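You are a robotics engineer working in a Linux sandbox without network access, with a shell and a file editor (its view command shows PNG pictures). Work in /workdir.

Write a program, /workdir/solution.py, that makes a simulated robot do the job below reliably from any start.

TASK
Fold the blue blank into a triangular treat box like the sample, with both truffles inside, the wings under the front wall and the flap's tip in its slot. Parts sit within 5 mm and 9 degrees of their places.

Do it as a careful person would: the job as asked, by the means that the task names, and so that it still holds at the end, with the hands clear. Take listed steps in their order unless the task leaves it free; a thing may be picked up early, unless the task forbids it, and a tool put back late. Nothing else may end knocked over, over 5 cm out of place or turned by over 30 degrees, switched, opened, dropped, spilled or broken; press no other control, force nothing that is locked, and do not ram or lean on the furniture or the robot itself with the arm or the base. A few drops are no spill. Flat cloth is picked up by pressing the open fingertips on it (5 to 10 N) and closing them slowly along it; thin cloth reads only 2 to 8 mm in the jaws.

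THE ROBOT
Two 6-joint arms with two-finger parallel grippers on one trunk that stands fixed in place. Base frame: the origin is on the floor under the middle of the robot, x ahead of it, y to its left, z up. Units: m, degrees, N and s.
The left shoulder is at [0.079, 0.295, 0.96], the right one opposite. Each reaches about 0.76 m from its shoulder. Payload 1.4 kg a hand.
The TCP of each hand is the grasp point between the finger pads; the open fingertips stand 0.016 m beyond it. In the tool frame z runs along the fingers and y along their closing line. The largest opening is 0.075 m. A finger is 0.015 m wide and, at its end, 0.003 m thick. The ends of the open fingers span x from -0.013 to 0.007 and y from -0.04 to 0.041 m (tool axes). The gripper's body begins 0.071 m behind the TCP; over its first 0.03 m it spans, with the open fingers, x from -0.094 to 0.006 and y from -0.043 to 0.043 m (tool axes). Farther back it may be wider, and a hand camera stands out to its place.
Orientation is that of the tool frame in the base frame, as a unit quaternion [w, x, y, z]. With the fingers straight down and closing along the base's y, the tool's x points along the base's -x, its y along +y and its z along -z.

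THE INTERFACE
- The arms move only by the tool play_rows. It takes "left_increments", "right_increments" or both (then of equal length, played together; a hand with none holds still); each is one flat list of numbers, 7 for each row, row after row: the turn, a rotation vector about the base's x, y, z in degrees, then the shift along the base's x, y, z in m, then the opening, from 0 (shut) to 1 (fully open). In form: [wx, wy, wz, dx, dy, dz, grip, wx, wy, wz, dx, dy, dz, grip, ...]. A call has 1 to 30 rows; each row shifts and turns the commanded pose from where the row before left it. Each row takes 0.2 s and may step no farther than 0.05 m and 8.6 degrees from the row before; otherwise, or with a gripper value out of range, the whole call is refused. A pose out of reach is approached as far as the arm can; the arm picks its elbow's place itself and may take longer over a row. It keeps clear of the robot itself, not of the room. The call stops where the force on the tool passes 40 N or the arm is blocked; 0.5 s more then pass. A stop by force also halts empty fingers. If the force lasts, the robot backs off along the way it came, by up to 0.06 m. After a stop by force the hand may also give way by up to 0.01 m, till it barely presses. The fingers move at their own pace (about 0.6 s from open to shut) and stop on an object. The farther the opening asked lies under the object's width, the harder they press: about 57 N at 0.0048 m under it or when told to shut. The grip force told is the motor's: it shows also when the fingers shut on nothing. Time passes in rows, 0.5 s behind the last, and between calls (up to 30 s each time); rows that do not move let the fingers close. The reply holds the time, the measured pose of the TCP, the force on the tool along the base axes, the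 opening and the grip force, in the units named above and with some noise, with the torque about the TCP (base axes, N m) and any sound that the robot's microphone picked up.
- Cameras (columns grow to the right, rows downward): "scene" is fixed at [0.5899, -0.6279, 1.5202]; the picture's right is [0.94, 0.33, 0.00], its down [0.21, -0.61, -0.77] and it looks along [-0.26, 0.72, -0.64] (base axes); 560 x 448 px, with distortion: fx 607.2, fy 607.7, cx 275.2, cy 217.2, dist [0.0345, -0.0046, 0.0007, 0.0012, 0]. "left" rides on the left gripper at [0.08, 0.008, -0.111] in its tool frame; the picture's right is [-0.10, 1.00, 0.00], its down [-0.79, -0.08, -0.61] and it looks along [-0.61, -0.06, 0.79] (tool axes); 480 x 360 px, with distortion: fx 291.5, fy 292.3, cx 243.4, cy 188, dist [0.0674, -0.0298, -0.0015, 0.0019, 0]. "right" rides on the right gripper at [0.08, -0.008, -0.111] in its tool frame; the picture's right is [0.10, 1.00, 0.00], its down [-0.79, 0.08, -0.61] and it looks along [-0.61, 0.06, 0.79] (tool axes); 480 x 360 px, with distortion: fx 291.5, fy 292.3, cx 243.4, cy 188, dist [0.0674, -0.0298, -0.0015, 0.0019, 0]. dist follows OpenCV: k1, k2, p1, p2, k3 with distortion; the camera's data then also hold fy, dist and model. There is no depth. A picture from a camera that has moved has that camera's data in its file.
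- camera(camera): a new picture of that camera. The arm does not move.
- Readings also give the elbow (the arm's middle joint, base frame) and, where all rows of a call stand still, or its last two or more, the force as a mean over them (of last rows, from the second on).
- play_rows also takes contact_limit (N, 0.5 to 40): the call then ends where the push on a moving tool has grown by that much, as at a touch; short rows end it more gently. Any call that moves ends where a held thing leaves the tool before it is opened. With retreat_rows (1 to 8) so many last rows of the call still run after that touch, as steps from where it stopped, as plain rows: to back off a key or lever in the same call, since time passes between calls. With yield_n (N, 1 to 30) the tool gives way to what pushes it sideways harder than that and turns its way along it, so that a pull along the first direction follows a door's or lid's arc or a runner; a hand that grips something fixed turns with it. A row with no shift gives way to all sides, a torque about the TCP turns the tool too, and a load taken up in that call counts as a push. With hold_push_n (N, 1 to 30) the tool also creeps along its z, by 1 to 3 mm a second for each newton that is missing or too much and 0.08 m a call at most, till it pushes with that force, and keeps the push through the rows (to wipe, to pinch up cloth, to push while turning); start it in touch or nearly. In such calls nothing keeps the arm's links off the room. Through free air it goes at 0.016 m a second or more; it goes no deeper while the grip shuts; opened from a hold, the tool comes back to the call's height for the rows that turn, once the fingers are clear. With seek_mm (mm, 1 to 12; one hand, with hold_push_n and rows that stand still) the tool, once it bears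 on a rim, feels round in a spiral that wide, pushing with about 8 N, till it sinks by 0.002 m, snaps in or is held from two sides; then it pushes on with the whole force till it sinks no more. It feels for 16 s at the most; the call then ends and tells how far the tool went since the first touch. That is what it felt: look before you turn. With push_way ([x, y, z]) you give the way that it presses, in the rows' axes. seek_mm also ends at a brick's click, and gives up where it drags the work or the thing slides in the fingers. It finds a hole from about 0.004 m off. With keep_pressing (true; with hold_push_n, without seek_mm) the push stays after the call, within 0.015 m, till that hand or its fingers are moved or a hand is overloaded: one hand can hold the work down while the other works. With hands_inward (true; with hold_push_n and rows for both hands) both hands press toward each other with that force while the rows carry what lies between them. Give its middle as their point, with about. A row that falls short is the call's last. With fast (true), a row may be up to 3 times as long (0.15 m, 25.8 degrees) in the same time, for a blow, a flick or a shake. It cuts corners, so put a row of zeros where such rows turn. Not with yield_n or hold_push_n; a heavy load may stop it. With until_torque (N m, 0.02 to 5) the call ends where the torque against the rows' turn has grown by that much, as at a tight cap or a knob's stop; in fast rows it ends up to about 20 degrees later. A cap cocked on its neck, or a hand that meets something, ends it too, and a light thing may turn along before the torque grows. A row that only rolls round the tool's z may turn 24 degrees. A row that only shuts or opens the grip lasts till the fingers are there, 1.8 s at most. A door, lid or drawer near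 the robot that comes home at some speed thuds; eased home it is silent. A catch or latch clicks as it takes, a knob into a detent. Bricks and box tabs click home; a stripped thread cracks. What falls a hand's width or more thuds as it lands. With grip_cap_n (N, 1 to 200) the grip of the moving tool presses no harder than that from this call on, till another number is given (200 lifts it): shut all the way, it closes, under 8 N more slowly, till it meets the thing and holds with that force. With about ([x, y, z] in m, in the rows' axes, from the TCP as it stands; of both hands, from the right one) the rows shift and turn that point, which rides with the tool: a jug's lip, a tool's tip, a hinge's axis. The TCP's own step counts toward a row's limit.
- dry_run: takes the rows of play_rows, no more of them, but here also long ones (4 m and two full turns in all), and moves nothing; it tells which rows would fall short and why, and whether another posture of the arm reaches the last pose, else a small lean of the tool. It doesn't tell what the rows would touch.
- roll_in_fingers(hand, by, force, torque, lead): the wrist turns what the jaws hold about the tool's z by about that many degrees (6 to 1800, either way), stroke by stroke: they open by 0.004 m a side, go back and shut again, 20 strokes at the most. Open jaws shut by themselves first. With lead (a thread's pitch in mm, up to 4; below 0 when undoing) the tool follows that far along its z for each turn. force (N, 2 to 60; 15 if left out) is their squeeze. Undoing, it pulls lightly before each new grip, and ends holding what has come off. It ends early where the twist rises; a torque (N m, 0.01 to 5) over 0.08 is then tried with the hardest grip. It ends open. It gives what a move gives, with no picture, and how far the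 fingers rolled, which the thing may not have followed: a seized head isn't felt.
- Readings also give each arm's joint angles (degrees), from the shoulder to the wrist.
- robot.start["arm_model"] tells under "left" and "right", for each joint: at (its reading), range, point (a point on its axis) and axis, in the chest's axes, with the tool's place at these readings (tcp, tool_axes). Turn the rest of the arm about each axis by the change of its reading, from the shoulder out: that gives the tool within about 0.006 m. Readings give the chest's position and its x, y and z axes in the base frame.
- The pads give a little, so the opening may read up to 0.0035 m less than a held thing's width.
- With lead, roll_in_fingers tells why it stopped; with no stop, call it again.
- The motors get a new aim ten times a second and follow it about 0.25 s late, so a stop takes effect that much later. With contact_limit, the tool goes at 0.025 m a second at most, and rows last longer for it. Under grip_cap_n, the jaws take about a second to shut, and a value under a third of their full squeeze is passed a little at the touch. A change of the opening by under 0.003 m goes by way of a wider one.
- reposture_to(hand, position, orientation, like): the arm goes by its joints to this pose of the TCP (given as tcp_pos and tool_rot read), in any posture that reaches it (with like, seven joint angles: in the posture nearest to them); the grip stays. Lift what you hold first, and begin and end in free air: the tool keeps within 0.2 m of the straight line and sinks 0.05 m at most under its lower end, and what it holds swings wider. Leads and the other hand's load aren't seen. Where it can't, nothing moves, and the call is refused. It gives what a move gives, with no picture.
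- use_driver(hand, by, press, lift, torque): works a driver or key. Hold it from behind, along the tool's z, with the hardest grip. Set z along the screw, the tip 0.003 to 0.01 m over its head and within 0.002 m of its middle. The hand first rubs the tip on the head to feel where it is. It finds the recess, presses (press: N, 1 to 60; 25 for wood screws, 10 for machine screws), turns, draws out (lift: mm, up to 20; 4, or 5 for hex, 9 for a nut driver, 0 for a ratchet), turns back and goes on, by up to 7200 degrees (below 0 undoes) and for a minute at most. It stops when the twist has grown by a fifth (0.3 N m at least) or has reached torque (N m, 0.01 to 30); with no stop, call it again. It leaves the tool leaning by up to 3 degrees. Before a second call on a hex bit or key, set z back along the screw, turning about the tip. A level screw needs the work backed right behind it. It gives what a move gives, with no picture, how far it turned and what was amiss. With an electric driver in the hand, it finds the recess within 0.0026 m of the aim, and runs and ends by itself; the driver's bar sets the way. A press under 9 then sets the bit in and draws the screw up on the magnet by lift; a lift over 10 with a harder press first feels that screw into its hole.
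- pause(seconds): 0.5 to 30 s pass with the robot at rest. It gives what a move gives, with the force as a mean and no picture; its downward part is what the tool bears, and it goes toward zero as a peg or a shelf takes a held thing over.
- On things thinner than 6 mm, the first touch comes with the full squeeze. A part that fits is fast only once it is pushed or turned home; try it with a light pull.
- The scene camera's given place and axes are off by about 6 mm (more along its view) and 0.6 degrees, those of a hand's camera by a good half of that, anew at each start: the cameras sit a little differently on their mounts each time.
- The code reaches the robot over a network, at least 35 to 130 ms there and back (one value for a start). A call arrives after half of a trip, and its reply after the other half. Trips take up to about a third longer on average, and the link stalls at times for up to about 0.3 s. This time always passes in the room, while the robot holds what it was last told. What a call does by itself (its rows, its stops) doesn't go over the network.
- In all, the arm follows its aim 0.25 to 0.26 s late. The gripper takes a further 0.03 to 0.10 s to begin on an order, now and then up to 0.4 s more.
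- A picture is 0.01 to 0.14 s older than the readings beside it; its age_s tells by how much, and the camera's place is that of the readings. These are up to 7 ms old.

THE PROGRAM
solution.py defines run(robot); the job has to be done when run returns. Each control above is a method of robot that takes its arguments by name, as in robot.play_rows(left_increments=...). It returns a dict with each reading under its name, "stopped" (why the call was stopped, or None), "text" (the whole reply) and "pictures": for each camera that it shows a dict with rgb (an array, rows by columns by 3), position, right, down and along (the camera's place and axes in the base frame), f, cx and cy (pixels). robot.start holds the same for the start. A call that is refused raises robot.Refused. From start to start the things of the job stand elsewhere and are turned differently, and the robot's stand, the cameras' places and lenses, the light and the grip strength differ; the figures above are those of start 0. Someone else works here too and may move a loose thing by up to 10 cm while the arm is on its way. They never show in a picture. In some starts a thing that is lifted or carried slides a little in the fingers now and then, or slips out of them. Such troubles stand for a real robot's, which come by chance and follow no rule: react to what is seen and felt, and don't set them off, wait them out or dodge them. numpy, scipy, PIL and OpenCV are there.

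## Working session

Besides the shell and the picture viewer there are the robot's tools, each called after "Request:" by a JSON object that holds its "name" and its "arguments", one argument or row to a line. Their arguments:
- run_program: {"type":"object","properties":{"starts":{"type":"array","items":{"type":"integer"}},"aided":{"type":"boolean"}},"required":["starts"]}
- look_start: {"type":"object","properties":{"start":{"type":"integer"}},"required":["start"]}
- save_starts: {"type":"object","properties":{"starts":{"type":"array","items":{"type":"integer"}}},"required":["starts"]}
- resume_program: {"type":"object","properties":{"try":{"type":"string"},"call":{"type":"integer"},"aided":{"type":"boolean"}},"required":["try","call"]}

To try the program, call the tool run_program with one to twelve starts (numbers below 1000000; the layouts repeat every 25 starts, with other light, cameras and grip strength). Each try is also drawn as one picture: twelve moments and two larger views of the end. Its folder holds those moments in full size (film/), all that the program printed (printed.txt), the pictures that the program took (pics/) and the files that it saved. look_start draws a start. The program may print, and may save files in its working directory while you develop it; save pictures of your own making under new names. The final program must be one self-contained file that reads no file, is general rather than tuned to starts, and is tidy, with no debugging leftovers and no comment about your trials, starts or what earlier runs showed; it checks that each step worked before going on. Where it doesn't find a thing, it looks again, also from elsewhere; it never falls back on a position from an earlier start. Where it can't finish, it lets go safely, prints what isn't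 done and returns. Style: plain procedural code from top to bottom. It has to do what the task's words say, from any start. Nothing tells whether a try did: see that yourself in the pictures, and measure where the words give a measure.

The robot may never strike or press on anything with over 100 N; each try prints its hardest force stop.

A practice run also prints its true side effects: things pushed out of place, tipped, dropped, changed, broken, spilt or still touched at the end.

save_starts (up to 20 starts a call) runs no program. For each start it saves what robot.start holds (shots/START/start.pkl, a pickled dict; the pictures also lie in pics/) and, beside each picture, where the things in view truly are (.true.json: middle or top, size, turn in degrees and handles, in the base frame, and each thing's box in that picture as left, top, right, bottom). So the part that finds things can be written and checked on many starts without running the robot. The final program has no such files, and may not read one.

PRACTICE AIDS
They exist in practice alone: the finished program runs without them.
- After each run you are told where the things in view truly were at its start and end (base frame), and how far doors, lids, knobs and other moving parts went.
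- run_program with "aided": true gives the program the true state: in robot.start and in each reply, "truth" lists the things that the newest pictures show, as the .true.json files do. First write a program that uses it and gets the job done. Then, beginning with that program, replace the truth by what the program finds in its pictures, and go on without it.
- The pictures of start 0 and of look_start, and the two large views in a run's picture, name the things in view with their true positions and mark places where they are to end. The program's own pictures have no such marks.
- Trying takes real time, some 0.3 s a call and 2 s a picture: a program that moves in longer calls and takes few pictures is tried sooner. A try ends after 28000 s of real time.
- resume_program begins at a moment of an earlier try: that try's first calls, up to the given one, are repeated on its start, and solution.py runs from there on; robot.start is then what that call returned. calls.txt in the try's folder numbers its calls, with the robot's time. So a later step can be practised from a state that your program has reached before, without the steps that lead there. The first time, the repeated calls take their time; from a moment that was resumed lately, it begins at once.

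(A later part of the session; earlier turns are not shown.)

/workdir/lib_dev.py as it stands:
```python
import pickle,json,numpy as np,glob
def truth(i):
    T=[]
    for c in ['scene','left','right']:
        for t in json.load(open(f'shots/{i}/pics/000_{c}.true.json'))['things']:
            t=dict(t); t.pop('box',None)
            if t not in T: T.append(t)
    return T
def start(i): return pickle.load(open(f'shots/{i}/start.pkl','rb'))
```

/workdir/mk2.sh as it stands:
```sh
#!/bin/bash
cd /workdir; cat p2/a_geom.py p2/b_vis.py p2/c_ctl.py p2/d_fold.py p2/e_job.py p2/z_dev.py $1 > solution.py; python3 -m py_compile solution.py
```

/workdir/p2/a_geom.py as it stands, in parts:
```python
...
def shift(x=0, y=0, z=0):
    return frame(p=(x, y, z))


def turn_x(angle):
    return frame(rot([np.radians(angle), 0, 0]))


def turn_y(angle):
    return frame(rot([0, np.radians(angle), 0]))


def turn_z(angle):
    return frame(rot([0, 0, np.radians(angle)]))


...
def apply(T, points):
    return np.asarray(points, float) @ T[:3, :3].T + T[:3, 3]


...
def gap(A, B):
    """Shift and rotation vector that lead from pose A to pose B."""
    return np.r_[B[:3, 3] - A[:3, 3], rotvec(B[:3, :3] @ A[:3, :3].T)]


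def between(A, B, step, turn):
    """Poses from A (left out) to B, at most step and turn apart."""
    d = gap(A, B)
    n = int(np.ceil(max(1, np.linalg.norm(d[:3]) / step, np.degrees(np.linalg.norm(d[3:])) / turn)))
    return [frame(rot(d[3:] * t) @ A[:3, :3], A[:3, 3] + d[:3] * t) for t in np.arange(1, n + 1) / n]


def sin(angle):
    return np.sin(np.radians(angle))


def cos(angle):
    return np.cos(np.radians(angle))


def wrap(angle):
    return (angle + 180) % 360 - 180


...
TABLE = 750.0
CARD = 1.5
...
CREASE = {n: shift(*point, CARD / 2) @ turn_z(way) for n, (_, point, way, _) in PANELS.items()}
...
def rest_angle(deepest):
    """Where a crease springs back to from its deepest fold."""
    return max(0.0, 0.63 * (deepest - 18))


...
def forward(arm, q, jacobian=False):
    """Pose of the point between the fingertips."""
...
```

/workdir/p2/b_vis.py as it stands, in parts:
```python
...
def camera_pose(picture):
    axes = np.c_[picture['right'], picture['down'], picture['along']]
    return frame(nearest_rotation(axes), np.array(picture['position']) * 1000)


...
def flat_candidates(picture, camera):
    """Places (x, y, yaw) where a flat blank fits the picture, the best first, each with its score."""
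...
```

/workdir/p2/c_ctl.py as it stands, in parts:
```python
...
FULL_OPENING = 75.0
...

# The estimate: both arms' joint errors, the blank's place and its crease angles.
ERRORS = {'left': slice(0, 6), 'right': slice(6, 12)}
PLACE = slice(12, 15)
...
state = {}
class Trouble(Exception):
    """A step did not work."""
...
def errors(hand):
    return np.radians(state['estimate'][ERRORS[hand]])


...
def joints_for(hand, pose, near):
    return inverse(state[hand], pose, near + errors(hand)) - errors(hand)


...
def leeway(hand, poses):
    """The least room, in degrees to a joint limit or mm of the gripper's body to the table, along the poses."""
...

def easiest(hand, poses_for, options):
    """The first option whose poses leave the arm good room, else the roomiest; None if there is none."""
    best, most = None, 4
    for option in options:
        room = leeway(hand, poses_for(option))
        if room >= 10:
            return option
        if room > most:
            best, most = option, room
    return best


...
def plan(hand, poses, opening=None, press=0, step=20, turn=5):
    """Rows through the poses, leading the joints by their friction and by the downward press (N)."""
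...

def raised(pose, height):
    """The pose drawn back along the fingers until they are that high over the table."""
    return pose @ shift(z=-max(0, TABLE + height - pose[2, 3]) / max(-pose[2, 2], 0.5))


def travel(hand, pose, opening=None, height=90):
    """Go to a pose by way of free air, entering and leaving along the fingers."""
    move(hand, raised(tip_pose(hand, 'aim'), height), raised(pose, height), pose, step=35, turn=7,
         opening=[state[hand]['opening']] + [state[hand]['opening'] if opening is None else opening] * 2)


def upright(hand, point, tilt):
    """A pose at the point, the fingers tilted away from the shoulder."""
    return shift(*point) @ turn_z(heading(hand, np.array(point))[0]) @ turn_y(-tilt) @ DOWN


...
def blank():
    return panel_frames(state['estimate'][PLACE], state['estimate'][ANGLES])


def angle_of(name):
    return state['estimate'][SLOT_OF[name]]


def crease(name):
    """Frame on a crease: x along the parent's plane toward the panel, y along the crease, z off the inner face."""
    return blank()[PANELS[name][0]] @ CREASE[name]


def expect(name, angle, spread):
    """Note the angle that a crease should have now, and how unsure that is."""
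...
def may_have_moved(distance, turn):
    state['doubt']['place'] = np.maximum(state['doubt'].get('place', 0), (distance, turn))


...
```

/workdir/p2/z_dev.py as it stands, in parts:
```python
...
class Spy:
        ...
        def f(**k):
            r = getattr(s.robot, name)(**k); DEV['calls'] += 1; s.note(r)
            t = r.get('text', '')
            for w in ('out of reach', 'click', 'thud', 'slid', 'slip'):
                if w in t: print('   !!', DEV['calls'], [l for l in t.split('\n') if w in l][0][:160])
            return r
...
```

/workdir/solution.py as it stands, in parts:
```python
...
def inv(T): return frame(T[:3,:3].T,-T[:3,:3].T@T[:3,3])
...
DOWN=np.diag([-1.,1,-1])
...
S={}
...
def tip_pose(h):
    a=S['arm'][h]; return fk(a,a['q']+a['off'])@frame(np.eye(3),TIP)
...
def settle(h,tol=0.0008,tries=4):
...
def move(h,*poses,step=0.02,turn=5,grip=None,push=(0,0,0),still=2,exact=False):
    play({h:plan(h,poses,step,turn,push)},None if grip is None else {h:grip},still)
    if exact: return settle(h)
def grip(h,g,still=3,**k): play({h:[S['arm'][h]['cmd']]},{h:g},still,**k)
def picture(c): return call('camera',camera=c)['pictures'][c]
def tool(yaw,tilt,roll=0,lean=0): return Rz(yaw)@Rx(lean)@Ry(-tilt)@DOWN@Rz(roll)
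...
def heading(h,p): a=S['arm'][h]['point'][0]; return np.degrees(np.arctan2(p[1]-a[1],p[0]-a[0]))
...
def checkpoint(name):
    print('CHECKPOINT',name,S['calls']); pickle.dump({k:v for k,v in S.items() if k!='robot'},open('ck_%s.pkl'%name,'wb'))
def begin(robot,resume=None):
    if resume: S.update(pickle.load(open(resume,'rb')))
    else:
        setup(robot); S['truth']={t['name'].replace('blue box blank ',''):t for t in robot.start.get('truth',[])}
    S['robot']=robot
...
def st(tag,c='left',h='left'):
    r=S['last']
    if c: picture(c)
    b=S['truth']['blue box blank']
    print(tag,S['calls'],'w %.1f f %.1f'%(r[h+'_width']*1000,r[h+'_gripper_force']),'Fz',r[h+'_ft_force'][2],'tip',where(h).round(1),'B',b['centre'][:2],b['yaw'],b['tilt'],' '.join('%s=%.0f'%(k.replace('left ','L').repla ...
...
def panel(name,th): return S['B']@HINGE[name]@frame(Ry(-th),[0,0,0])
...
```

```bash
cd /workdir && cat > p2/d_fold.py <<'E'
# ---------------------------------------------------------------- creasing, with the left hand
# The fingers close across the crease: the inner one is on the parent's side, the outer one
# beyond the panel. Lean is their turn about the crease, tilt their slant along it.

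TILTS = (8, 12, 16, 20, 25, 30, 35)
JAW_STEP = 3.2  # smaller changes of the opening go by way of a wider one
LENGTH = {'front': 68, 'back': 73, 'flap': 45, 'tip': 9.1, 'left end': 58.4, 'right end': 58.4}


def outward(name):
    """+1 if the crease's y points away from the left shoulder, else -1."""
    H = crease(name)
    return 1 if H[:2, 1] @ (H[:2, 3] - state['left']['point'][0][:2]) > 0 else -1


def fingers(H, x, y, z, lean, tilt, side):
    return H @ shift(x, y, z) @ turn_y(-lean) @ turn_z(90 * side) @ turn_y(-tilt) @ DOWN


def astride(name, inner, y, lean, opening, tilt, lift=0):
    """The pose with the inner fingertip on the card at x = inner."""
    return fingers(crease(name), inner + opening / 2 * cos(lean), y, lift + 0.04 * tilt + opening / 2 * sin(lean),
                   lean, tilt, outward(name))


def choose(hand, poses_for, options, what):
    option = easiest(hand, poses_for, options)
    if option is None:
        raise Trouble('%s is out of reach' % what)
    return option


def survey(hand='left'):
    """Look at the whole blank from above, from other sides too if need be."""
    middle = blank()['base'][:3, 3]
    way, distance = heading(hand, middle)
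    for height, lean, back in ((80, 0, 0), (110, 20, 0), (110, -20, 0), (170, 0, 30)):
        def poses(tilt):
            return [shift(*middle) @ turn_z(way) @ shift(20 - back) @ turn_x(lean) @ shift(z=height) @ turn_y(-tilt) @ DOWN]
        travel(hand, poses(choose(hand, poses, (5, 15, 25, 35, 45, 55), 'the blank'))[0], FULL_OPENING)
        if look(hand):
            return
        may_have_moved(40, 15)
    raise Trouble('the blank is not to be seen')


def aim(hand, pose, opening):
    """Go to a pose near the blank and look from there; pose() follows the estimate."""
    for _ in range(3):
        wanted = pose()
        travel(hand, wanted, opening)
        if not look(hand):
            may_have_moved(30, 12)
            survey(hand)
        elif np.linalg.norm(gap(tip_pose(hand), pose())[:3]) < 20:
            return
    raise Trouble('the blank does not stay in view')


def push_round(angle):
    """Turn the flat blank by pushing one of its far edges along the table with the shut fingertips."""
    spot, pivot = ((52, -92, 0), (0, 65, 0)) if angle < 0 else ((52, 98, 0), (0, -53, 0))

    def poses(tilt):
        base = blank()['base']
        turns = [base @ shift(*pivot) @ turn_z(a) @ inv(shift(*pivot)) for a in np.linspace(0, angle, 9)]
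        points = [apply(base, np.add(spot, (12, 0, z))) for z in (35, 0)] + [apply(T, spot) for T in turns]
        return [upright('left', p, tilt) for p in points]
    tilt = choose('left', poses, (10, 20, 30, 40, 50), 'the blank')
    aim('left', lambda: poses(tilt)[0], 0)
    path = poses(tilt)
    move('left', path[1], press=4, step=10)
    move('left', *path[2:], press=4, step=6)
    moved = blank()['base'] @ shift(*pivot) @ turn_z(angle) @ inv(shift(*pivot))
    state['estimate'][PLACE] = *moved[:2, 3], state['estimate'][PLACE][2] + angle
    may_have_moved(15 + abs(angle) / 2, 8 + abs(angle) / 3)
    survey()


def lift_poses(name, y, tilt):
    return [astride(name, 0, y, lean, LENGTH[name], tilt) for lean in (0, 25, 48)]


def lift(name, y):
    """First fold of a flat panel: catch its edge against the pinned crease and lean the hand over."""
    length, pinned = LENGTH[name], 24 if name == 'tip' else 0
    tilt = choose('left', lambda t: lift_poses(name, y, t), TILTS, 'the ' + name)
    opening = min(FULL_OPENING, length + pinned + 2)
    inner = length + 2.5 - opening
    aim('left', lambda: astride(name, inner, y, 0, opening, tilt, 35), opening)
    move('left', astride(name, inner, y, 0, opening, tilt, 6))
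    settle('left')
    move('left', astride(name, inner, y, -1, opening, tilt), press=15, still=3)
    st('down', name=name)
    for attempt in range(5):
        opening = min(opening, state['left']['width'] + 1) - JAW_STEP
        grip('left', opening, still=2)
        st('step', name=name)
        if state['left']['squeeze'] > 7:
            break
        move('left', astride(name, length - opening, y, 0.7 * attempt - 1, opening, tilt), press=15, still=1)
    span = state['left']['width'] + 1
    inner, poses, openings = length - span, [], []
    for angle in np.arange(6, 49 if not pinned else 73, 6):
        x, z = length * cos(angle) - min(inner, 0), length * sin(angle)
        if np.hypot(x, z) - max(inner, 0) - opening < 1.2 and pinned:
            opening -= JAW_STEP
        poses.append(astride(name, inner, y, np.degrees(np.arctan2(z, x)), np.hypot(x, z) - max(inner, 0), tilt))
        openings.append(opening)
    move('left', *poses, opening=openings, press=15, turn=8)
    st('leaned', cam='left', name=name)
    grip('left', min(FULL_OPENING, opening + 10), still=1)
    move('left', raised(tip_pose('left', 'aim'), 70))
    expect(name, rest_angle(angle), 10)
    may_have_moved(8, 4)


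def held(name, depth, y, angle, tilt, side, place=None, lag=0):
    """The pose that pinches a panel at this angle, depth from its crease; lag turns the hand on about the pinch."""
    base = blank()['base'] if place is None else shift(place[0], place[1], TABLE) @ turn_z(place[2])
    return fingers(base @ CREASE[name], depth * cos(angle), y, depth * sin(angle), angle - 90 + lag, tilt, side)


def pinch(name, length, y, tilt, side, angle):
    """Take a raised panel by its edge, bringing it to the given angle; gives the depth of the pinch from the crease."""
    def approach():
        now = angle_of(name)
        slant, inset = angle - now, min(14, (length * sin(now) - 6) / sin(angle))
        return held(name, length - inset / cos(slant), y, now, tilt, side, lag=slant), inset * np.tan(np.radians(abs(slant))), inset / cos(slant)
    aim('left', lambda: approach()[0] @ shift(z=-45), 30)
    pose, spread, inset = approach()
    across = np.sign(angle - angle_of(name)) * np.sign(pose[:3, 1] @ crease(name)[:3, 0])
    pose = pose @ shift(y=across * spread / 2)
    move('left', pose @ shift(z=-15), pose, opening=spread + 12, step=10)
    settle('left', 1.5)
    st('around', cam='left', name=name)
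    depth = length - inset
    steps = [held(name, depth, y, a, tilt, side, lag=angle - a) for a in np.linspace(angle_of(name), angle, 4)]
    move('left', *steps, opening=[spread + 3, max(spread / 2, 0), 0, 0], step=30, still=3)
    st('pinched', cam='left', name=name)
    return depth


def let_go(opening=14):
    grip('left', opening, still=2)
    move('left', tip_pose('left', 'aim') @ shift(z=-35))


def fold(name, y, deepest):
    """Pinch a lifted panel and bend it over; the table holds the base."""
    side, length = outward(name), LENGTH[name] - 1.75 * abs(y) * ('end' in name)
    start = max(52, angle_of(name))
    tilt = choose('left', lambda t: [held(name, length - 14, y, a, t, side) for a in (start, 90, deepest)], TILTS, 'the ' + name)
    depth = pinch(name, length, y, tilt, side, start)
    move('left', *[held(name, depth, y, a, tilt, side) for a in np.linspace(start, deepest, 12)], press=1, turn=8, still=3)
    st('folded', cam='left', name=name)
    move('left', *[held(name, depth, y, a, tilt, side) for a in np.linspace(deepest, rest_angle(deepest), 8)], turn=8)
    let_go()
    expect(name, rest_angle(deepest), 6)
    may_have_moved(12, 6)


def way_to(place, count=8):
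    now = state['estimate'][PLACE]
    return np.linspace(now, (*place[:2], now[2] + wrap(place[2] - now[2])), count)


def carry(name, length, y, angle, options, place):
    """Pinch a raised panel and slide the blank toward a place, as far as the arm can in one grip."""
    def poses(option):
        share, tilt, side, last = option
        stops = way_to(place, 13)[:share + 1]
        return [held(name, length - 14, y, a, tilt, side, p) for p, a in zip(stops, np.linspace(angle, last, len(stops)))]
    share, tilt, side, last = choose('left', poses, [(share, *o) for share in (12, 9, 6) for o in options], 'the blank\'s next place')
    depth = pinch(name, length, y, tilt, side, angle)
    stops = way_to(place, 13)[:share + 1]
    move('left', *[held(name, depth, y, a, tilt, side, p) for p, a in zip(stops, np.linspace(angle, last, len(stops)))], turn=6, step=10)
    state['estimate'][PLACE] = stops[-1]
    expect(name, max(angle_of(name), rest_angle(max(angle, last))), 5)
    let_go(24)
    may_have_moved(15, 8)


def scoop_path(name, deepest):
    """Where the inner finger pins the parent, the (lean, opening) of each row, and the angle reached."""
    length, first = LENGTH[name], angle_of(name)
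    pinned = min(FULL_OPENING - 4 - length * cos(first), max(length + 3, 28))
    touch = min(pinned, length) / 2
    slant = np.degrees(np.arcsin(touch / pinned))
    rows, reached = [(0, pinned + length * cos(first) + 4)], first
    for angle in np.arange(first, deepest + 0.25, 0.5):
        x, z = pinned + length * cos(angle) + CARD / 2, length * sin(angle)
        sticking = np.degrees(np.arctan2(z, x) - np.arcsin(min(1, length * sin(first) / np.hypot(x, z))))
        lean = max(sticking if angle - sticking < 58 else min(rows[-1][0], slant), slant * (angle - first) / (90 + slant - first))
        opening = x * cos(lean) + z * sin(lean)
        if angle > 90 + slant:
            outer = (pinned + touch * cos(angle) + CARD / 2 * sin(angle), touch * sin(angle) - CARD / 2 * (1 + cos(angle)))
            lean, opening = np.degrees(np.arctan2(outer[1], outer[0])), np.hypot(*outer)
        if lean > 40 or x * cos(lean) + z * sin(lean) < 4:
            break
        rows.append((lean, opening))
        reached = angle
    return pinned, rows, reached


def jaw_rows(rows):
    """Thin (lean, opening) pairs out so that the opening stands or changes by a whole step, ending at the last."""
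    kept = [rows[-1]]
    for lean, opening in rows[-2:0:-1]:
        if opening - kept[-1][1] >= JAW_STEP and rows[0][1] - opening >= JAW_STEP:
            kept.append((lean, opening))
    return kept[::-1]


def scoop(name, y, deepest):
    """Pin the parent with one finger and sweep a raised panel over with the other."""
    def poses(tilt):
        pinned, rows, _ = scoop_path(name, deepest)
        return [astride(name, -pinned, y, *row, tilt) for row in (rows[0], max(rows))]
    tilt = choose('left', poses, TILTS, 'the ' + name)
    aim('left', lambda: shift(z=LENGTH[name] * sin(angle_of(name)) + 25) @ poses(tilt)[0], scoop_path(name, deepest)[1][0][1])
    pinned, rows, reached = scoop_path(name, deepest)
    if abs(rows[0][1] - state['left']['opening']) > 1:
        grip('left', rows[0][1])
    start = (2 / rows[0][1] * 57, state['left']['opening'])
    move('left', astride(name, -pinned, y, *start, tilt, 6), step=12)
    settle('left')
    move('left', astride(name, -pinned, y, *start, tilt), press=7)
    st('pinned %.0f reach %.0f' % (pinned, reached), name=name)
    rows = jaw_rows([start] + rows[1:])
    move('left', *[astride(name, -pinned, y, *row, tilt) for row in rows], opening=[row[1] for row in rows], press=7, turn=4, still=3)
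    st('scooped', cam='left', name=name)
    back = rows[-2::-2] + [start]
    move('left', *[astride(name, -pinned, y, *row, tilt) for row in back], opening=[row[1] for row in back], press=7, turn=8, still=1)
    move('left', shift(z=LENGTH[name] + 25) @ tip_pose('left', 'aim'))
    expect(name, max(angle_of(name), rest_angle(reached)), 6)
    may_have_moved(6, 3)


E
cat > p2/e_job.py <<'E'
# ---------------------------------------------------------------- the job


def find_blank():
    picture = state['robot'].start['pictures']['scene']
    score, place = flat_candidates(picture, camera_pose(picture))[0]
    state['estimate'][PLACE] = place
    state['home'] = np.array(place[:2])
    survey()
    for lean in (25, -25):
        way, _ = heading('left', blank()['base'][:3, 3])
        def poses(tilt):
            return [shift(*blank()['base'][:3, 3]) @ turn_z(way + lean) @ turn_x(lean) @ shift(z=70) @ turn_y(-tilt) @ DOWN]
        travel('left', poses(choose('left', poses, (15, 25, 35, 45, 55), 'the blank'))[0])
        look('left')


def work_place(turn):
    """A place near the blank's first one that suits the left arm, its ridge this far turned from the arm's direction."""
    way, distance = heading('left', state['home'])
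    pull = np.clip(distance - 440, 0, 45)
    return np.array([*(state['home'] - pull * np.array([cos(way), sin(way)])), way + turn])


def askew():
    return wrap(state['estimate'][PLACE][2] - heading('left', state['estimate'][PLACE])[0])


def present_front():
    """Push the flat blank round until the left hand can lift and pinch its front wall."""
    for _ in range(5):
        y = -20 * outward('front')
        def poses(tilt):
            return lift_poses('front', y, tilt) + [held('front', 54, y, 52, tilt, outward('front'))]
        if abs(askew()) < 25 and any(leeway('left', poses(t)) >= 10 for t in TILTS):
            return
        push_round(-np.sign(askew()) * np.clip(abs(askew()), 20, 60))
    raise Trouble('the blank does not turn')


def first_turn():
    y = -20 * outward('front')
    carry('front', 68, y, 52, [(t, outward('front'), 52) for t in TILTS], work_place(-90))


E
cat > mock2.py <<'E'
"""kinematic dry run of solution.py on the saved layouts: python mock2.py [starts]"""
import runpy,sys,numpy as np,io,contextlib
from lib_dev import *
g=runpy.run_path('solution.py'); G=g['run'].__globals__; S=G['state']
def play(rows_of,still=2,**k):
    G['DEV']['calls']+=1
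    for h,rows in rows_of.items():
        a=S[h]; a['command'],a['opening']=rows[-1]; a['q']=a['aim'].copy(); a['width']=a['opening']; a['squeeze']=9
def look(h): S['doubt']={}; S[h]['seen']=True; return True
ch=G['choose']
def choose(h,f,o,what):
    r=ch(h,f,o,what); print('%s:%s'%(what.replace('the ',''),r),end=' '); return r
G.update(play=play,look=look,checkpoint=lambda n:None,st=lambda *a,**k:None,choose=choose)
class R:
    Refused=RuntimeError
    def camera(s,camera): return {'pictures':s.start['pictures']}
for i in map(int,sys.argv[1:] or [17]):
    r=R(); r.start=start(i); S.clear(); G['DEV']['calls']=0; print('\n#',i,end=' ')
    try: g['run'](r); print('OK',G['DEV']['calls'],end='')
    except G['Trouble'] as e: print('TROUBLE',e,S['estimate'][12:15],end='')
print()
E
cat > e10.py <<'E'
def run(robot):
    begin(robot)
    find_blank()
    present_front()
    checkpoint('presented')
    lift('front', -20 * outward('front'))
    survey()
    checkpoint('front')
    first_turn()
    survey()
    checkpoint('p1')
    if not hasattr(robot, 'play_rows'):
        for n in ('left end', 'right end'): lift(n, 0)
        for n in ('left end', 'right end'): fold(n, 0, 135); scoop(n, 0, 164)
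E
./mk2.sh e10.py && time python mock2.py $(seq 0 24)
```

```text
# 0 blank:5 blank:15 blank:15 blank:20 blank:5 front:8 blank:5 blank's next place:(12, 8, 1, 52) blank:5 left end:8 right end:8 left end:8 TROUBLE a pose is out of the left arm's reach [ 472.  174. -107.]
# 1 blank:25 blank:35 blank:35 blank:40 blank:15 front:8 blank:15 blank's next place:(12, 12, 1, 52) TROUBLE a pose is out of the left arm's reach [498.1  82.8 -24.2]
# 2 blank:5 blank:15 blank:15 front:8 blank:5 blank's next place:(12, 8, 1, 52) blank:5 left end:8 right end:8 left end:8 TROUBLE a pose is out of the left arm's reach [ 478.3  163.8 -108. ]
# 3 blank:15 blank:25 blank:25 blank:30 blank:5 front:8 blank:5 blank's next place:(12, 8, 1, 52) TROUBLE a pose is out of the left arm's reach [460.7 102.  -25.2]
# 4 blank:25 blank:35 blank:35 blank:40 blank:15 front:8 blank:15 blank's next place:(12, 12, 1, 52) TROUBLE a pose is out of the left arm's reach [506.   94.8 -23.6]
# 5 blank:5 blank:15 blank:15 blank:20 blank:5 front:8 blank:5 blank's next place:(12, 8, 1, 52) TROUBLE a pose is out of the left arm's reach [437.7 143.2 -19.6]
# 6 blank:15 blank:35 blank:35 front:8 blank:15 blank's next place:(12, 25, 1, 52) blank:15 left end:8 right end:8 left end:12 TROUBLE a pose is out of the left arm's reach [ 488.1  102.8 -114.7]
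# 7 blank:15 blank:25 blank:25 blank:30 blank:5 front:8 blank:5 blank's next place:(12, 8, 1, 52) TROUBLE a pose is out of the left arm's reach [460.1  96.4 -25.9]
# 8 blank:25 blank:35 blank:35 blank:40 blank:15 front:8 blank:15 blank's next place:(12, 12, 1, 52) TROUBLE a pose is out of the left arm's reach [498.7 124.2 -19.6]
# 9 blank:25 blank:45 blank:45 TROUBLE the blank is out of reach [532.   6.  32.]
# 10 blank:5 blank:15 blank:15 blank:20 blank:5 front:8 blank:5 blank's next place:(12, 8, 1, 52) blank:5 left end:8 right end:8 left end:8 TROUBLE a pose is out of the left arm's reach [ 478.   168.  -107.5]
# 11 blank:15 blank:25 blank:25 blank:30 blank:5 front:8 blank:5 blank's next place:(12, 8, 1, 52) TROUBLE a pose is out of the left arm's reach [472.1 155.1 -17.6]
# 12 blank:15 blank:25 blank:25 front:8 blank:15 blank's next place:(9, 35, 1, 52) TROUBLE a pose is out of the left arm's reach [553. 210.  12.]
# 13 blank:5 blank:15 blank:15 blank:20 blank:5 front:8 blank:5 blank's next place:(12, 8, 1, 52) blank:5 left end:8 right end:8 left end:8 TROUBLE a pose is out of the left arm's reach [ 469.   225.  -100.4]
# 14 blank:5 blank:15 blank:15 blank:20 blank:5 front:8 blank:5 blank's next place:(12, 8, 1, 52) blank:5 left end:8 right end:8 left end:8 TROUBLE a pose is out of the left arm's reach [ 488.2  199.1 -103.3]
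# 15 blank:15 blank:25 blank:25 TROUBLE a pose is out of the left arm's reach [544. 150.  36.]
# 16 blank:15 blank:35 blank:35 blank:30 blank:15 front:8 blank:15 blank's next place:(12, 12, 1, 52) TROUBLE a pose is out of the left arm's reach [481.1  73.3 -27.4]
# 17 blank:5 blank:15 blank:15 blank:10 blank:5 front:8 blank:5 blank's next place:(12, 8, 1, 52) blank:5 left end:8 right end:8 left end:8 TROUBLE a pose is out of the left arm's reach [ 415.   105.  -118.8]
# 18 blank:25 blank:35 blank:35 blank:40 blank:15 front:8 blank:15 blank's next place:(12, 16, 1, 52) blank:15 left end:8 right end:8 TROUBLE a pose is out of the left arm's reach [ 489.8   58.1 -119.4]
# 19 blank:15 blank:25 blank:25 front:8 blank:15 blank's next place:(12, 25, 1, 52) TROUBLE a pose is out of the left arm's reach [490.  54. -16.]
# 20 blank:15 blank:35 blank:35 front:12 blank:15 blank's next place:(12, 35, 1, 52) TROUBLE a pose is out of the left arm's reach [553. 156.   4.]
# 21 blank:5 blank:15 blank:15 blank:20 blank:5 front:8 blank:5 blank's next place:(12, 8, 1, 52) blank:5 left end:8 right end:8 left end:8 TROUBLE a pose is out of the left arm's reach [ 481.   189.  -104.8]
# 22 blank:5 blank:15 blank:15 front:8 blank:5 blank's next place:(12, 8, 1, 52) blank:5 left end:8 right end:8 left end:8 TROUBLE a pose is out of the left arm's reach [ 478.   210.  -102.2]
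# 23 blank:5 blank:15 blank:15 blank:20 blank:5 front:8 blank:5 blank's next place:(12, 8, 1, 52) blank:5 left end:8 right end:8 left end:8 TROUBLE a pose is out of the left arm's reach [ 480.   169.2 -107.3]
# 24 blank:5 blank:25 blank:25 blank:30 blank:5 front:8 blank:5 blank's next place:(12, 8, 1, 52) TROUBLE a pose is out of the left arm's reach [451.6 105.1 -25.4]
real	0m10.244s
user	0m9.742s
sys	0m0.272s
```

```bash
cd /workdir && python - <<'E'
import re
s=open('p2/c_ctl.py').read()
a=s.index('def raised(pose, height):'); b=s.index('def upright(')
s=s[:a]+'''def eased(hand, pose):
    """The pose, its fingers tilted away from the shoulder as far as the arm's reach needs."""
    spot = shift(*pose[:3, 3]) @ turn_z(heading(hand, pose[:3, 3])[0])
    tilts = [spot @ turn_y(-tilt) @ inv(spot) @ pose for tilt in range(0, 61, 4)]
    return choose(hand, lambda tilted: [tilted], tilts, 'a pose')


def travel(hand, pose, opening=None, height=90):
    """Go to a pose by way of free air, at least that high over the table."""
    arm, rows = state[hand], []
    for k, stop in enumerate((tip_pose(hand, 'aim'), pose)):
        above = eased(hand, shift(z=max(0, TABLE + height - stop[2, 3])) @ stop)
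        q = arm['aim']
        for point in between(tip_pose(hand, 'aim'), above, 100, 20):
            q = joints_for(hand, eased(hand, point) if k else point, q)
        stops = np.linspace(arm['aim'], q, 2 + int(np.degrees(np.abs(q - arm['aim']).max()) / 7))[1:]
        rows += plan(hand, [forward(arm, joints + errors(hand)) for joints in stops], opening if k else None, step=45, turn=8)
    play({hand: rows + plan(hand, [pose], opening, step=25, turn=7)})


'''+s[b:]
a=s.index('def easiest('); b=s.index('def play(')
s=s[:a]+'''def choose(hand, poses_for, options, what):
    """The first option whose poses leave the arm good room, else the roomiest."""
    best, most = None, 4
    for option in options:
        room = leeway(hand, poses_for(option))
        if room >= 10:
            return option
        if room > most:
            best, most = option, room
    if best is None:
        raise Trouble('%s is out of reach' % what)
    return best


'''+s[b:]
open('p2/c_ctl.py','w').write(s)
s=open('p2/d_fold.py').read()
a=s.index('def choose('); b=s.index('def lift_poses(')
s=s[:a]+'''def overview(hand, height, lean=0, back=0):
    middle = blank()['base'][:3, 3]
    return eased(hand, shift(*middle) @ turn_z(heading(hand, middle)[0] + lean) @ shift(20 - back) @ turn_x(lean)
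                 @ shift(z=height) @ turn_y(-8) @ DOWN)


def survey(hand='left'):
    """Look at the whole blank from above, from other sides too if need be."""
    for height, lean, back in ((85, 0, 0), (110, 20, 0), (110, -20, 0), (170, 0, 30)):
        travel(hand, overview(hand, height, lean, back), FULL_OPENING)
        if look(hand):
            return
        may_have_moved(40, 15)
    raise Trouble('the blank is not to be seen')


def aim(hand, pose, opening):
    """Go to a pose near the blank and look from there; pose() follows the estimate."""
    for _ in range(3):
        travel(hand, eased(hand, pose()), opening)
        if not look(hand):
            may_have_moved(30, 12)
            survey(hand)
        elif np.linalg.norm(gap(tip_pose(hand), pose())[:3]) < 20:
            return
    raise Trouble('the blank does not stay in view')


def pushed(spot, way, angle):
    """How the flat blank moves in its own frame when its edge is pushed at spot until it has turned by angle."""
    middle, gyration = np.array([0, 11]), 75
    lever = (spot[0] - middle[0]) * sin(way) - (spot[1] - middle[1]) * cos(way)
    pivot = shift(*(middle + gyration ** 2 / lever * np.array([-sin(way), cos(way)])))
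    return pivot @ turn_z(np.sign(lever) * angle) @ inv(pivot)


def place_of(T):
    return np.array([*T[:2, 3], np.degrees(np.arctan2(T[1, 0], T[0, 0]))])


def push_flat(cost):
    """Push an edge of the flat blank along the table with the shut fingertips, to the place of least cost."""
    edges = [((53, -90), 180), ((38, -106), 90), ((53, 95), 180), ((87.5, -40.5), 120), ((84, 17.5), -120)]
    edges += [((-x, y), 180 - way) for (x, y), way in edges]
    pushes = sorted(((spot, way, angle) for spot, way in edges for angle in (12, 24, 36, 48)),
                    key=lambda push: cost(place_of(blank()['base'] @ pushed(*push))))

    def poses(option):
        (spot, way, angle), tilt = option
        points = [(spot[0] - 10 * cos(way), spot[1] - 10 * sin(way), z) for z in (35, 0)]
        points += [apply(pushed(spot, way, a), (*spot, 0)) for a in np.linspace(0, angle, 7)]
        return [upright('left', point, tilt) for point in apply(blank()['base'], points)]
    option = choose('left', poses, [(push, tilt) for push in pushes[:12] for tilt in (10, 20, 30, 40)], 'the blank')
    aim('left', lambda: poses(option)[0], 0)
    path = poses(option)
    move('left', path[1], press=4, step=10)
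    move('left', *path[2:], press=4, step=6)
    state['estimate'][PLACE] = way_to(place_of(blank()['base'] @ pushed(*option[0])))[-1]
    may_have_moved(15 + option[0][2] / 2, 8 + option[0][2] / 3)
    survey()


'''+s[b:]
s=s.replace("move('left', raised(tip_pose('left', 'aim'), 70))","move('left', tip_pose('left', 'aim') @ shift(z=-30))")
open('p2/d_fold.py','w').write(s)
s=open('p2/e_job.py').read()
a=s.index("    for lean in (25, -25):"); b=s.index('def work_place(')
s=s[:a]+'''    for lean in (22, -22):
        travel('left', overview('left', 70, lean))
        look('left')


'''+s[b:]
a=s.index('def askew(')
s=s[:a]+'''def askew(place):
    return wrap(place[2] - heading('left', place)[0])


def present_front():
    """Push the flat blank round until the left hand can lift and pinch its front wall."""
    def cost(place):
        return (max(0, abs(askew(place)) - 5) / 10 + max(0, heading('left', place)[1] - 480) / 20
                + max(0, np.linalg.norm(place[:2] - work_place(0)[:2]) - 30) / 10)
    for _ in range(6):
        y = -20 * outward('front')
        if abs(askew(state['estimate'][PLACE])) < 25 and any(
                leeway('left', lift_poses('front', y, t) + [held('front', 70, y, 52, t, outward('front'))]) >= 10 for t in TILTS[:-1]):
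            return
        push_flat(cost)
    raise Trouble('the blank does not turn')


def off_place(place):
    now = state['estimate'][PLACE]
    return np.linalg.norm(now[:2] - place[:2]) > 15 or abs(wrap(now[2] - place[2])) > 10


def first_turn():
    for _ in range(4):
        if not off_place(work_place(-90)):
            return
        carry('front', 68, -20 * outward('front'), 52, [(t, side, 52) for t in TILTS for side in (1, -1)], work_place(-90))
        survey()


'''
open('p2/e_job.py','w').write(s)
s=open('mock2.py').read()
s=s.replace("r=ch(h,f,o,what); print('%s:%s'%(what.replace('the ',''),r),end=' '); return r","r=ch(h,f,o,what)\n    if what!='a pose': print('%s:%s'%(what.replace('the ','')[:9],str(r).replace(' ','')),end=' ')\n    return r")
s=s.replace("print('TROUBLE',e,S['estimate'][12:15],end='')","print('TROUBLE',e,S['estimate'][12:15],[f.name+':'+f.line[:30] for f in __import__('traceback').extract_tb(e.__traceback__)[2:-1]],end='')")
open('mock2.py','w').write(s)
E
sed -i '/^    first_turn()$/{n;d}' e10.py; ./mk2.sh e10.py && time python mock2.py $(seq 0 24)
```

```text
# 0 blank:(((-53,95),0,24),10) front:8 blank's n:(12,12,1,52) left end:8 right end:8 left end:8 left end:8 right end:8 right end:8 OK 62
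# 1 blank:(((53,-90),180,48),40) front:8 blank's n:(12,8,1,52) left end:8 right end:8 left end:16 left end:8 right end:16 right end:8 OK 62
# 2 front:8 blank's n:(12,8,1,52) left end:8 right end:8 left end:8 left end:8 right end:8 right end:8 OK 58
# 3 blank:(((53,-90),180,36),30) front:8 blank's n:(12,8,1,52) left end:8 right end:8 left end:8 left end:8 right end:8 right end:8 OK 62
# 4 blank:(((53,-90),180,36),40) front:8 blank's n:(12,8,1,52) left end:8 right end:8 left end:12 TROUBLE a pose is out of the left arm's reach [ 499.8  108.  -113.6] ['fold:depth = pinch(name, length, y,', "pinch:move('left', pose @ shift(z=-1", 'move:play({hand: plan(hand, list(po']
# 5 blank:(((53,-90),180,36),20) front:8 blank's n:(12,12,1,52) left end:8 right end:8 left end:8 left end:8 right end:8 right end:8 OK 62
# 6 front:8 blank's n:(12,25,1,52) left end:8 right end:8 left end:12 left end:8 right end:12 right end:8 OK 58
# 7 blank:(((53,-90),180,36),30) front:8 blank's n:(12,8,1,52) left end:8 right end:8 left end:8 left end:8 right end:8 right end:8 OK 62
# 8 blank:(((53,-90),180,48),40) front:8 blank's n:(12,8,1,52) left end:8 right end:8 left end:12 left end:8 right end:12 right end:8 OK 62
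# 9 blank:(((-38,-106),90,24),40) blank:(((84,17.5),-120,36),30) front:8 blank's n:(12,16,1,52) left end:8 right end:8 TROUBLE a pose is out of the left arm's reach [ 493.8   29.8 -121.9] ["lift:move('left', tip_pose('left', ", 'move:play({hand: plan(hand, list(po']
# 10 blank:(((-53,95),0,36),10) front:8 blank's n:(12,8,1,52) left end:8 right end:8 left end:8 left end:8 right end:8 right end:8 OK 62
# 11 blank:(((53,-90),180,36),30) front:8 blank's n:(12,8,1,52) left end:8 right end:8 left end:8 left end:8 right end:8 right end:8 OK 62
# 12 blank:(((53,-90),180,24),30) front:8 blank's n:(12,8,1,52) left end:8 right end:8 left end:8 TROUBLE a pose is out of the left arm's reach [ 508.7  218.1 -100.3] ['fold:depth = pinch(name, length, y,', "pinch:move('left', pose @ shift(z=-1", 'move:play({hand: plan(hand, list(po']
# 13 blank:(((-53,95),0,36),10) front:8 blank's n:(12,8,1,52) left end:8 right end:8 left end:8 left end:8 right end:8 right end:8 OK 62
# 14 blank:(((-53,95),0,36),10) front:8 blank's n:(12,20,1,52) left end:8 right end:8 left end:8 left end:8 right end:8 right end:8 OK 62
# 15 blank:(((53,-90),180,48),40) front:8 blank's n:(12,16,1,52) left end:8 right end:8 left end:12 left end:8 right end:12 right end:8 OK 62
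# 16 blank:(((53,-90),180,24),30) front:8 blank's n:(12,12,1,52) TROUBLE a pose is out of the left arm's reach [483.9  71.8 -24. ] ["first_turn:carry('front', 68, -20 * outwa", 'carry:depth = pinch(name, length, y,', "pinch:move('left', pose @ shift(z=-1", 'move:play({hand: plan(hand, list(po']
# 17 blank:(((-53,95),0,24),10) front:8 blank's n:(12,8,1,52) left end:8 right end:8 left end:8 left end:8 right end:8 right end:8 OK 62
# 18 blank:(((53,-90),180,36),40) front:8 blank's n:(12,12,1,52) left end:8 right end:8 left end:16 left end:8 right end:16 right end:8 OK 62
# 19 front:8 blank's n:(12,25,1,52) left end:8 right end:8 left end:8 left end:8 right end:8 right end:8 OK 58
# 20 blank:(((53,-90),180,24),30) front:8 blank's n:(12,8,1,52) left end:8 right end:8 left end:12 left end:8 right end:12 right end:8 OK 62
# 21 blank:(((53,-90),180,24),20) front:8 blank's n:(12,8,1,52) left end:8 right end:8 left end:8 left end:8 right end:8 right end:8 OK 62
# 22 front:8 blank's n:(12,8,1,52) left end:8 right end:8 left end:8 left end:8 right end:8 right end:8 OK 58
# 23 blank:(((-53,95),0,24),10) front:8 blank's n:(12,16,1,52) left end:8 right end:8 left end:8 left end:8 right end:8 right end:8 OK 62
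# 24 blank:(((53,-90),180,36),30) front:8 blank's n:(12,8,1,52) left end:8 right end:8 left end:8 left end:8 right end:8 right end:8 OK 62
real	0m23.612s
user	0m23.564s
sys	0m0.174s
```

```bash
cd /workdir && python - <<'E'
s=open('p2/d_fold.py').read()
s=s.replace("move('left', tip_pose('left', 'aim') @ shift(z=-30))","back_off('left')")
s=s.replace("move('left', tip_pose('left', 'aim') @ shift(z=-35))","back_off('left')")
s=s.replace("def aim(hand","""def back_off(hand, distance=30):
    pose = tip_pose(hand, 'aim')
    move(hand, *[eased(hand, pose @ shift(z=-d)) for d in (distance / 2, distance)], still=1)


def aim(hand""")
s=s.replace("def pinch(name,","""def reach_for(name, length, y, angle, tilt, side):
    \"\"\"The pose from which the fingers slide over a raised panel's edge.\"\"\"
    return held(name, length, y, angle_of(name), tilt, side, lag=angle - angle_of(name)) @ shift(z=-8)


def pinch(name,""")
s=s.replace("lambda t: [held(name, length - 14, y, a, t, side) for a in (start, 90, deepest)], TILTS","lambda t: [reach_for(name, length, y, start, t, side)] + [\n        held(name, length - 14, y, a, t, side) for a in (start, 90, deepest)], TILTS")
s=s.replace("        return [held(name, length - 14, y, a, tilt, side, p) for p, a in zip(stops, np.linspace(angle, last, len(stops)))]","        return [reach_for(name, length, y, angle, tilt, side)] + [\n            held(name, length - 14, y, a, tilt, side, p) for p, a in zip(stops, np.linspace(angle, last, len(stops)))]")
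open('p2/d_fold.py','w').write(s)
s=open('p2/e_job.py').read()
s=s.replace("[held('front', 70, y, 52, t, outward('front'))]","[reach_for('front', 68, y, 52, t, outward('front'))]")
open('p2/e_job.py','w').write(s)
E
./mk2.sh e10.py && python mock2.py $(seq 0 24) | grep -c OK; python mock2.py 9 16 12 4 6 19
```

```text
25

# 9 blank:(((-38,-106),90,24),40) blank:(((84,17.5),-120,36),30) front:8 blank's n:(12,20,1,52) left end:8 right end:8 left end:25 left end:12 right end:25 right end:12 OK 66
# 16 blank:(((53,-90),180,24),30) front:8 blank's n:(12,16,1,52) left end:8 right end:8 left end:12 left end:8 right end:12 right end:8 OK 62
# 12 blank:(((53,-90),180,24),30) front:8 blank's n:(12,12,1,52) left end:8 right end:8 left end:12 left end:8 right end:12 right end:8 OK 62
# 4 blank:(((53,-90),180,36),40) front:8 blank's n:(12,12,1,52) left end:8 right end:8 left end:16 left end:8 right end:16 right end:8 OK 62
# 6 front:8 blank's n:(12,30,1,52) left end:8 right end:8 left end:16 left end:8 right end:16 right end:8 OK 58
# 19 front:8 blank's n:(12,30,1,52) left end:8 right end:8 left end:12 left end:8 right end:12 right end:8 OK 58
```

Request:
{"name": "run_program", "arguments": {
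  "starts": [17],
  "aided": true
}}

```text
start 17: the program crashed; ended at 88 s after 56 calls; force stops 0; side effects: none; picture: runs/029_start17/film.png
truly, at the start (base frame, m): blue box blank middle [0.421, 0.11, 0.751], turned 6.0 degrees; gold truffle middle [0.416, -0.143, 0.764], turned -86.0 degrees; gold truffle middle [0.423, -0.214, 0.764], turned -85.0 degrees; blue box blank left end middle [0.352, 0.104, 0.751], turned to 0.0 degrees (shut 90.0, open 0.0); blue box blank left wing middle [0.342, 0.076, 0.751], turned to 0.0 degrees (shut 90.0, open 0.0); blue box blank back middle [0.414, 0.181, 0.751], turned to 0.0 degrees (shut 120.0, open 0.0); blue box blank front middle [0.428, 0.042, 0.751], turned to 0.0 degrees (shut 120.0, open 0.0); blue box blank flap middle [0.408, 0.234, 0.751], turned to 0.0 degrees (shut 120.0, open 0.0); blue box blank right end middle [0.49, 0.118, 0.751], turned to 0.0 degrees (shut 90.0, open 0.0); blue box blank tip middle [0.405, 0.265, 0.751], turned to 0.0 degrees (shut 90.0, open 0.0); blue box blank right wing middle [0.506, 0.093, 0.751], turned to 0.0 degrees (shut 90.0, open 0.0); ruler middle [0.42, -0.58, 0.751], turned -10.0 degrees; finished sample box middle [0.474, 0.365, 0.782], turned -92.0 degrees; truffle dish middle [0.42, -0.185, 0.754], turned -85.0 degrees; base of the mint box middle [0.673, 0.093, 0.774], turned to -0.0 degrees (shut 0.0, open 19.0); right side of the mint box middle [0.677, 0.058, 0.766], turned to 0.0 degrees (shut 0.0, open 19.0)
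truly, at the end (base frame, m): blue box blank middle [0.442, 0.108, 0.751], turned -8.0 degrees; gold truffle middle [0.416, -0.143, 0.764], turned -86.0 degrees; gold truffle middle [0.423, -0.214, 0.764], turned -85.0 degrees; blue box blank left end middle [0.374, 0.118, 0.751], turned to 1.0 degrees (shut 90.0, open 0.0); blue box blank left wing middle [0.357, 0.093, 0.751], turned to 0.0 degrees (shut 90.0, open 0.0); blue box blank front middle [0.433, 0.04, 0.751], turned to 0.1 degrees (shut 120.0, open 0.0); blue box blank back middle [0.452, 0.179, 0.751], turned to -0.0 degrees (shut 120.0, open 0.0); blue box blank right end middle [0.511, 0.099, 0.751], turned to 0.3 degrees (shut 90.0, open 0.0); blue box blank right wing middle [0.52, 0.071, 0.751], turned to 0.1 degrees (shut 90.0, open 0.0); blue box blank flap middle [0.459, 0.231, 0.751], turned to -0.0 degrees (shut 120.0, open 0.0); blue box blank tip middle [0.463, 0.262, 0.751], turned to -0.0 degrees (shut 90.0, open 0.0); ruler middle [0.42, -0.58, 0.751], turned -10.0 degrees; finished sample box middle [0.474, 0.365, 0.782], turned -92.0 degrees; base of the mint box middle [0.673, 0.093, 0.774], turned to -0.0 degrees (shut 0.0, open 19.0); right side of the mint box middle [0.677, 0.058, 0.766], turned to 0.0 degrees (shut 0.0, open 19.0); front of the mint box middle [0.696, 0.071, 0.78], turned to -0.0 degrees (shut 0.0, open 19.0)
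truly, parts that move: blue box blank left end turns from 90 (shut) to 0 (open) degrees: 0 at the start, 0 to 1.1 on the way, 1 at the end; blue box blank left wing turns from 90 (shut) to 0 (open) degrees: 0 at the start, 0 to 0 on the way, 0 at the end; blue box blank back turns from 120 (shut) to 0 (open) degrees: 0 at the start, 0 to 0.1 on the way, -0 at the end; blue box blank front turns from 120 (shut) to 0 (open) degrees: 0 at the start, -0.1 to 0.4 on the way, 0.1 at the end; blue box blank flap turns from 120 (shut) to 0 (open) degrees: 0 at the start, 0 to 0 on the way, -0 at the end; blue box blank right end turns from 90 (shut) to 0 (open) degrees: 0 at the start, 0 to 0.3 on the way, 0.3 at the end; blue box blank tip turns from 90 (shut) to 0 (open) degrees: 0 at the start, 0 to 0 on the way, -0 at the end; blue box blank right wing turns from 90 (shut) to 0 (open) degrees: 0 at the start, 0 to 0.1 on the way, 0.1 at the end
look left 2 True 131/131 jump [-7.7 -4.1 -1.6] EST [420.  107.1   5. ]  | TRUE [421. 110.] 6 t0 
look left 4 True 120/122 jump [2.  0.8 0.4] EST [418.6 106.7   5.2]  | TRUE [421. 110.] 6 t0 
look left 6 True 128/129 jump [-1.7 -1.8 -0.3] EST [418.2 107.7   5.4]  | TRUE [421. 110.] 6 t0 
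look left 8 True 169/170 jump [3.1 0.  1.1] EST [419.1 106.3   6.1]  | TRUE [421. 110.] 6 t0 
look left 12 True 131/131 jump [ 1.3  0.7 -0.4] EST [439.  100.9  -7.6]  | TRUE [441. 106.] -8 t0 
CHECKPOINT presented 12
look left 14 True 118/120 jump [ 1.3  1.3 -0.2] EST [437.5 100.3  -7.5]  | TRUE [441. 106.] -8 t0 
  down 20 w 69.7 f 0.0 F [-4.5  4.7 17. ] tip [ 33.8 -23.4  -1.2] 
  step 21 w 66.8 f 0.1 F [-4.9  5.3 16.9] tip [ 34.8 -23.1  -1.1] 
  step 23 w 63.6 f 0.1 F [ 0.1  1.  12.9] tip [ 35.6 -22.1  -0.4] 
  step 25 w 61.3 f 3.3 F [ 3.9 -2.2 13.1] tip [ 34.2 -21.1  -0.4] 
  step 27 w 57.5 f 2.8 F [ 1.4 -1.7  9.7] tip [ 36.  -21.   -0.1] 
  step 29 w 54.0 f 1.1 F [ 1.8 -2.  11.4] tip [ 36.7 -21.3   0.3] 
  leaned 32 w 52.5 f 0.1 F [ 1.   0.8 18.6] tip [ 24.9 -21.2  18.6] TRUE [442. 108.] -8 t0 
look left 36 True 129/129 jump [-1.2 -2.7  0.1] EST [438.4 102.3  -7.7]  | TRUE [442. 108.] -8 t0 
CHECKPOINT front 36
look left 38 True 128/128 jump [ 1.8 -2.9  0.1] EST [438.5 104.2  -8.1]  | TRUE [442. 108.] -8 t0 
  around 43 w 2.1 f 0.0 F [-0.8  1.1  3.7] tip [ 77.2 -20.6   3.1] TRUE [442. 108.] -8 t0 
  pinched 45 w 0.0 f 46.6 F [ 3.3 -7.8 -0.2] tip [ 48.6 -18.6  63.9] TRUE [442. 108.] -8 t0 
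look left 50 False  jump [0. 0. 0.] EST [ 415.   105.  -118.8] front=21 | TRUE [442. 108.] -8 t0 
look left 52 False 40/150 jump [0. 0. 0.] EST [ 415.   105.  -118.8] front=21 | TRUE [442. 108.] -8 t0 
look left 54 False 18/151 jump [0. 0. 0.] EST [ 415.   105.  -118.8] front=21 | TRUE [442. 108.] -8 t0 
look left 56 False 39/182 jump [0. 0. 0.] EST [ 415.   105.  -118.8] front=21 | TRUE [442. 108.] -8 t0 
Traceback (most recent call last):
  File "solution.py", line 975, in run
    first_turn()
    ~~~~~~~~~~^^
  File "solution.py", line 915, in first_turn
    survey()
    ~~~~~~^^
  File "solution.py", line 645, in survey
    raise Trouble('the blank is not to be seen')
<run_path>.Trouble: the blank is not to be seen
```

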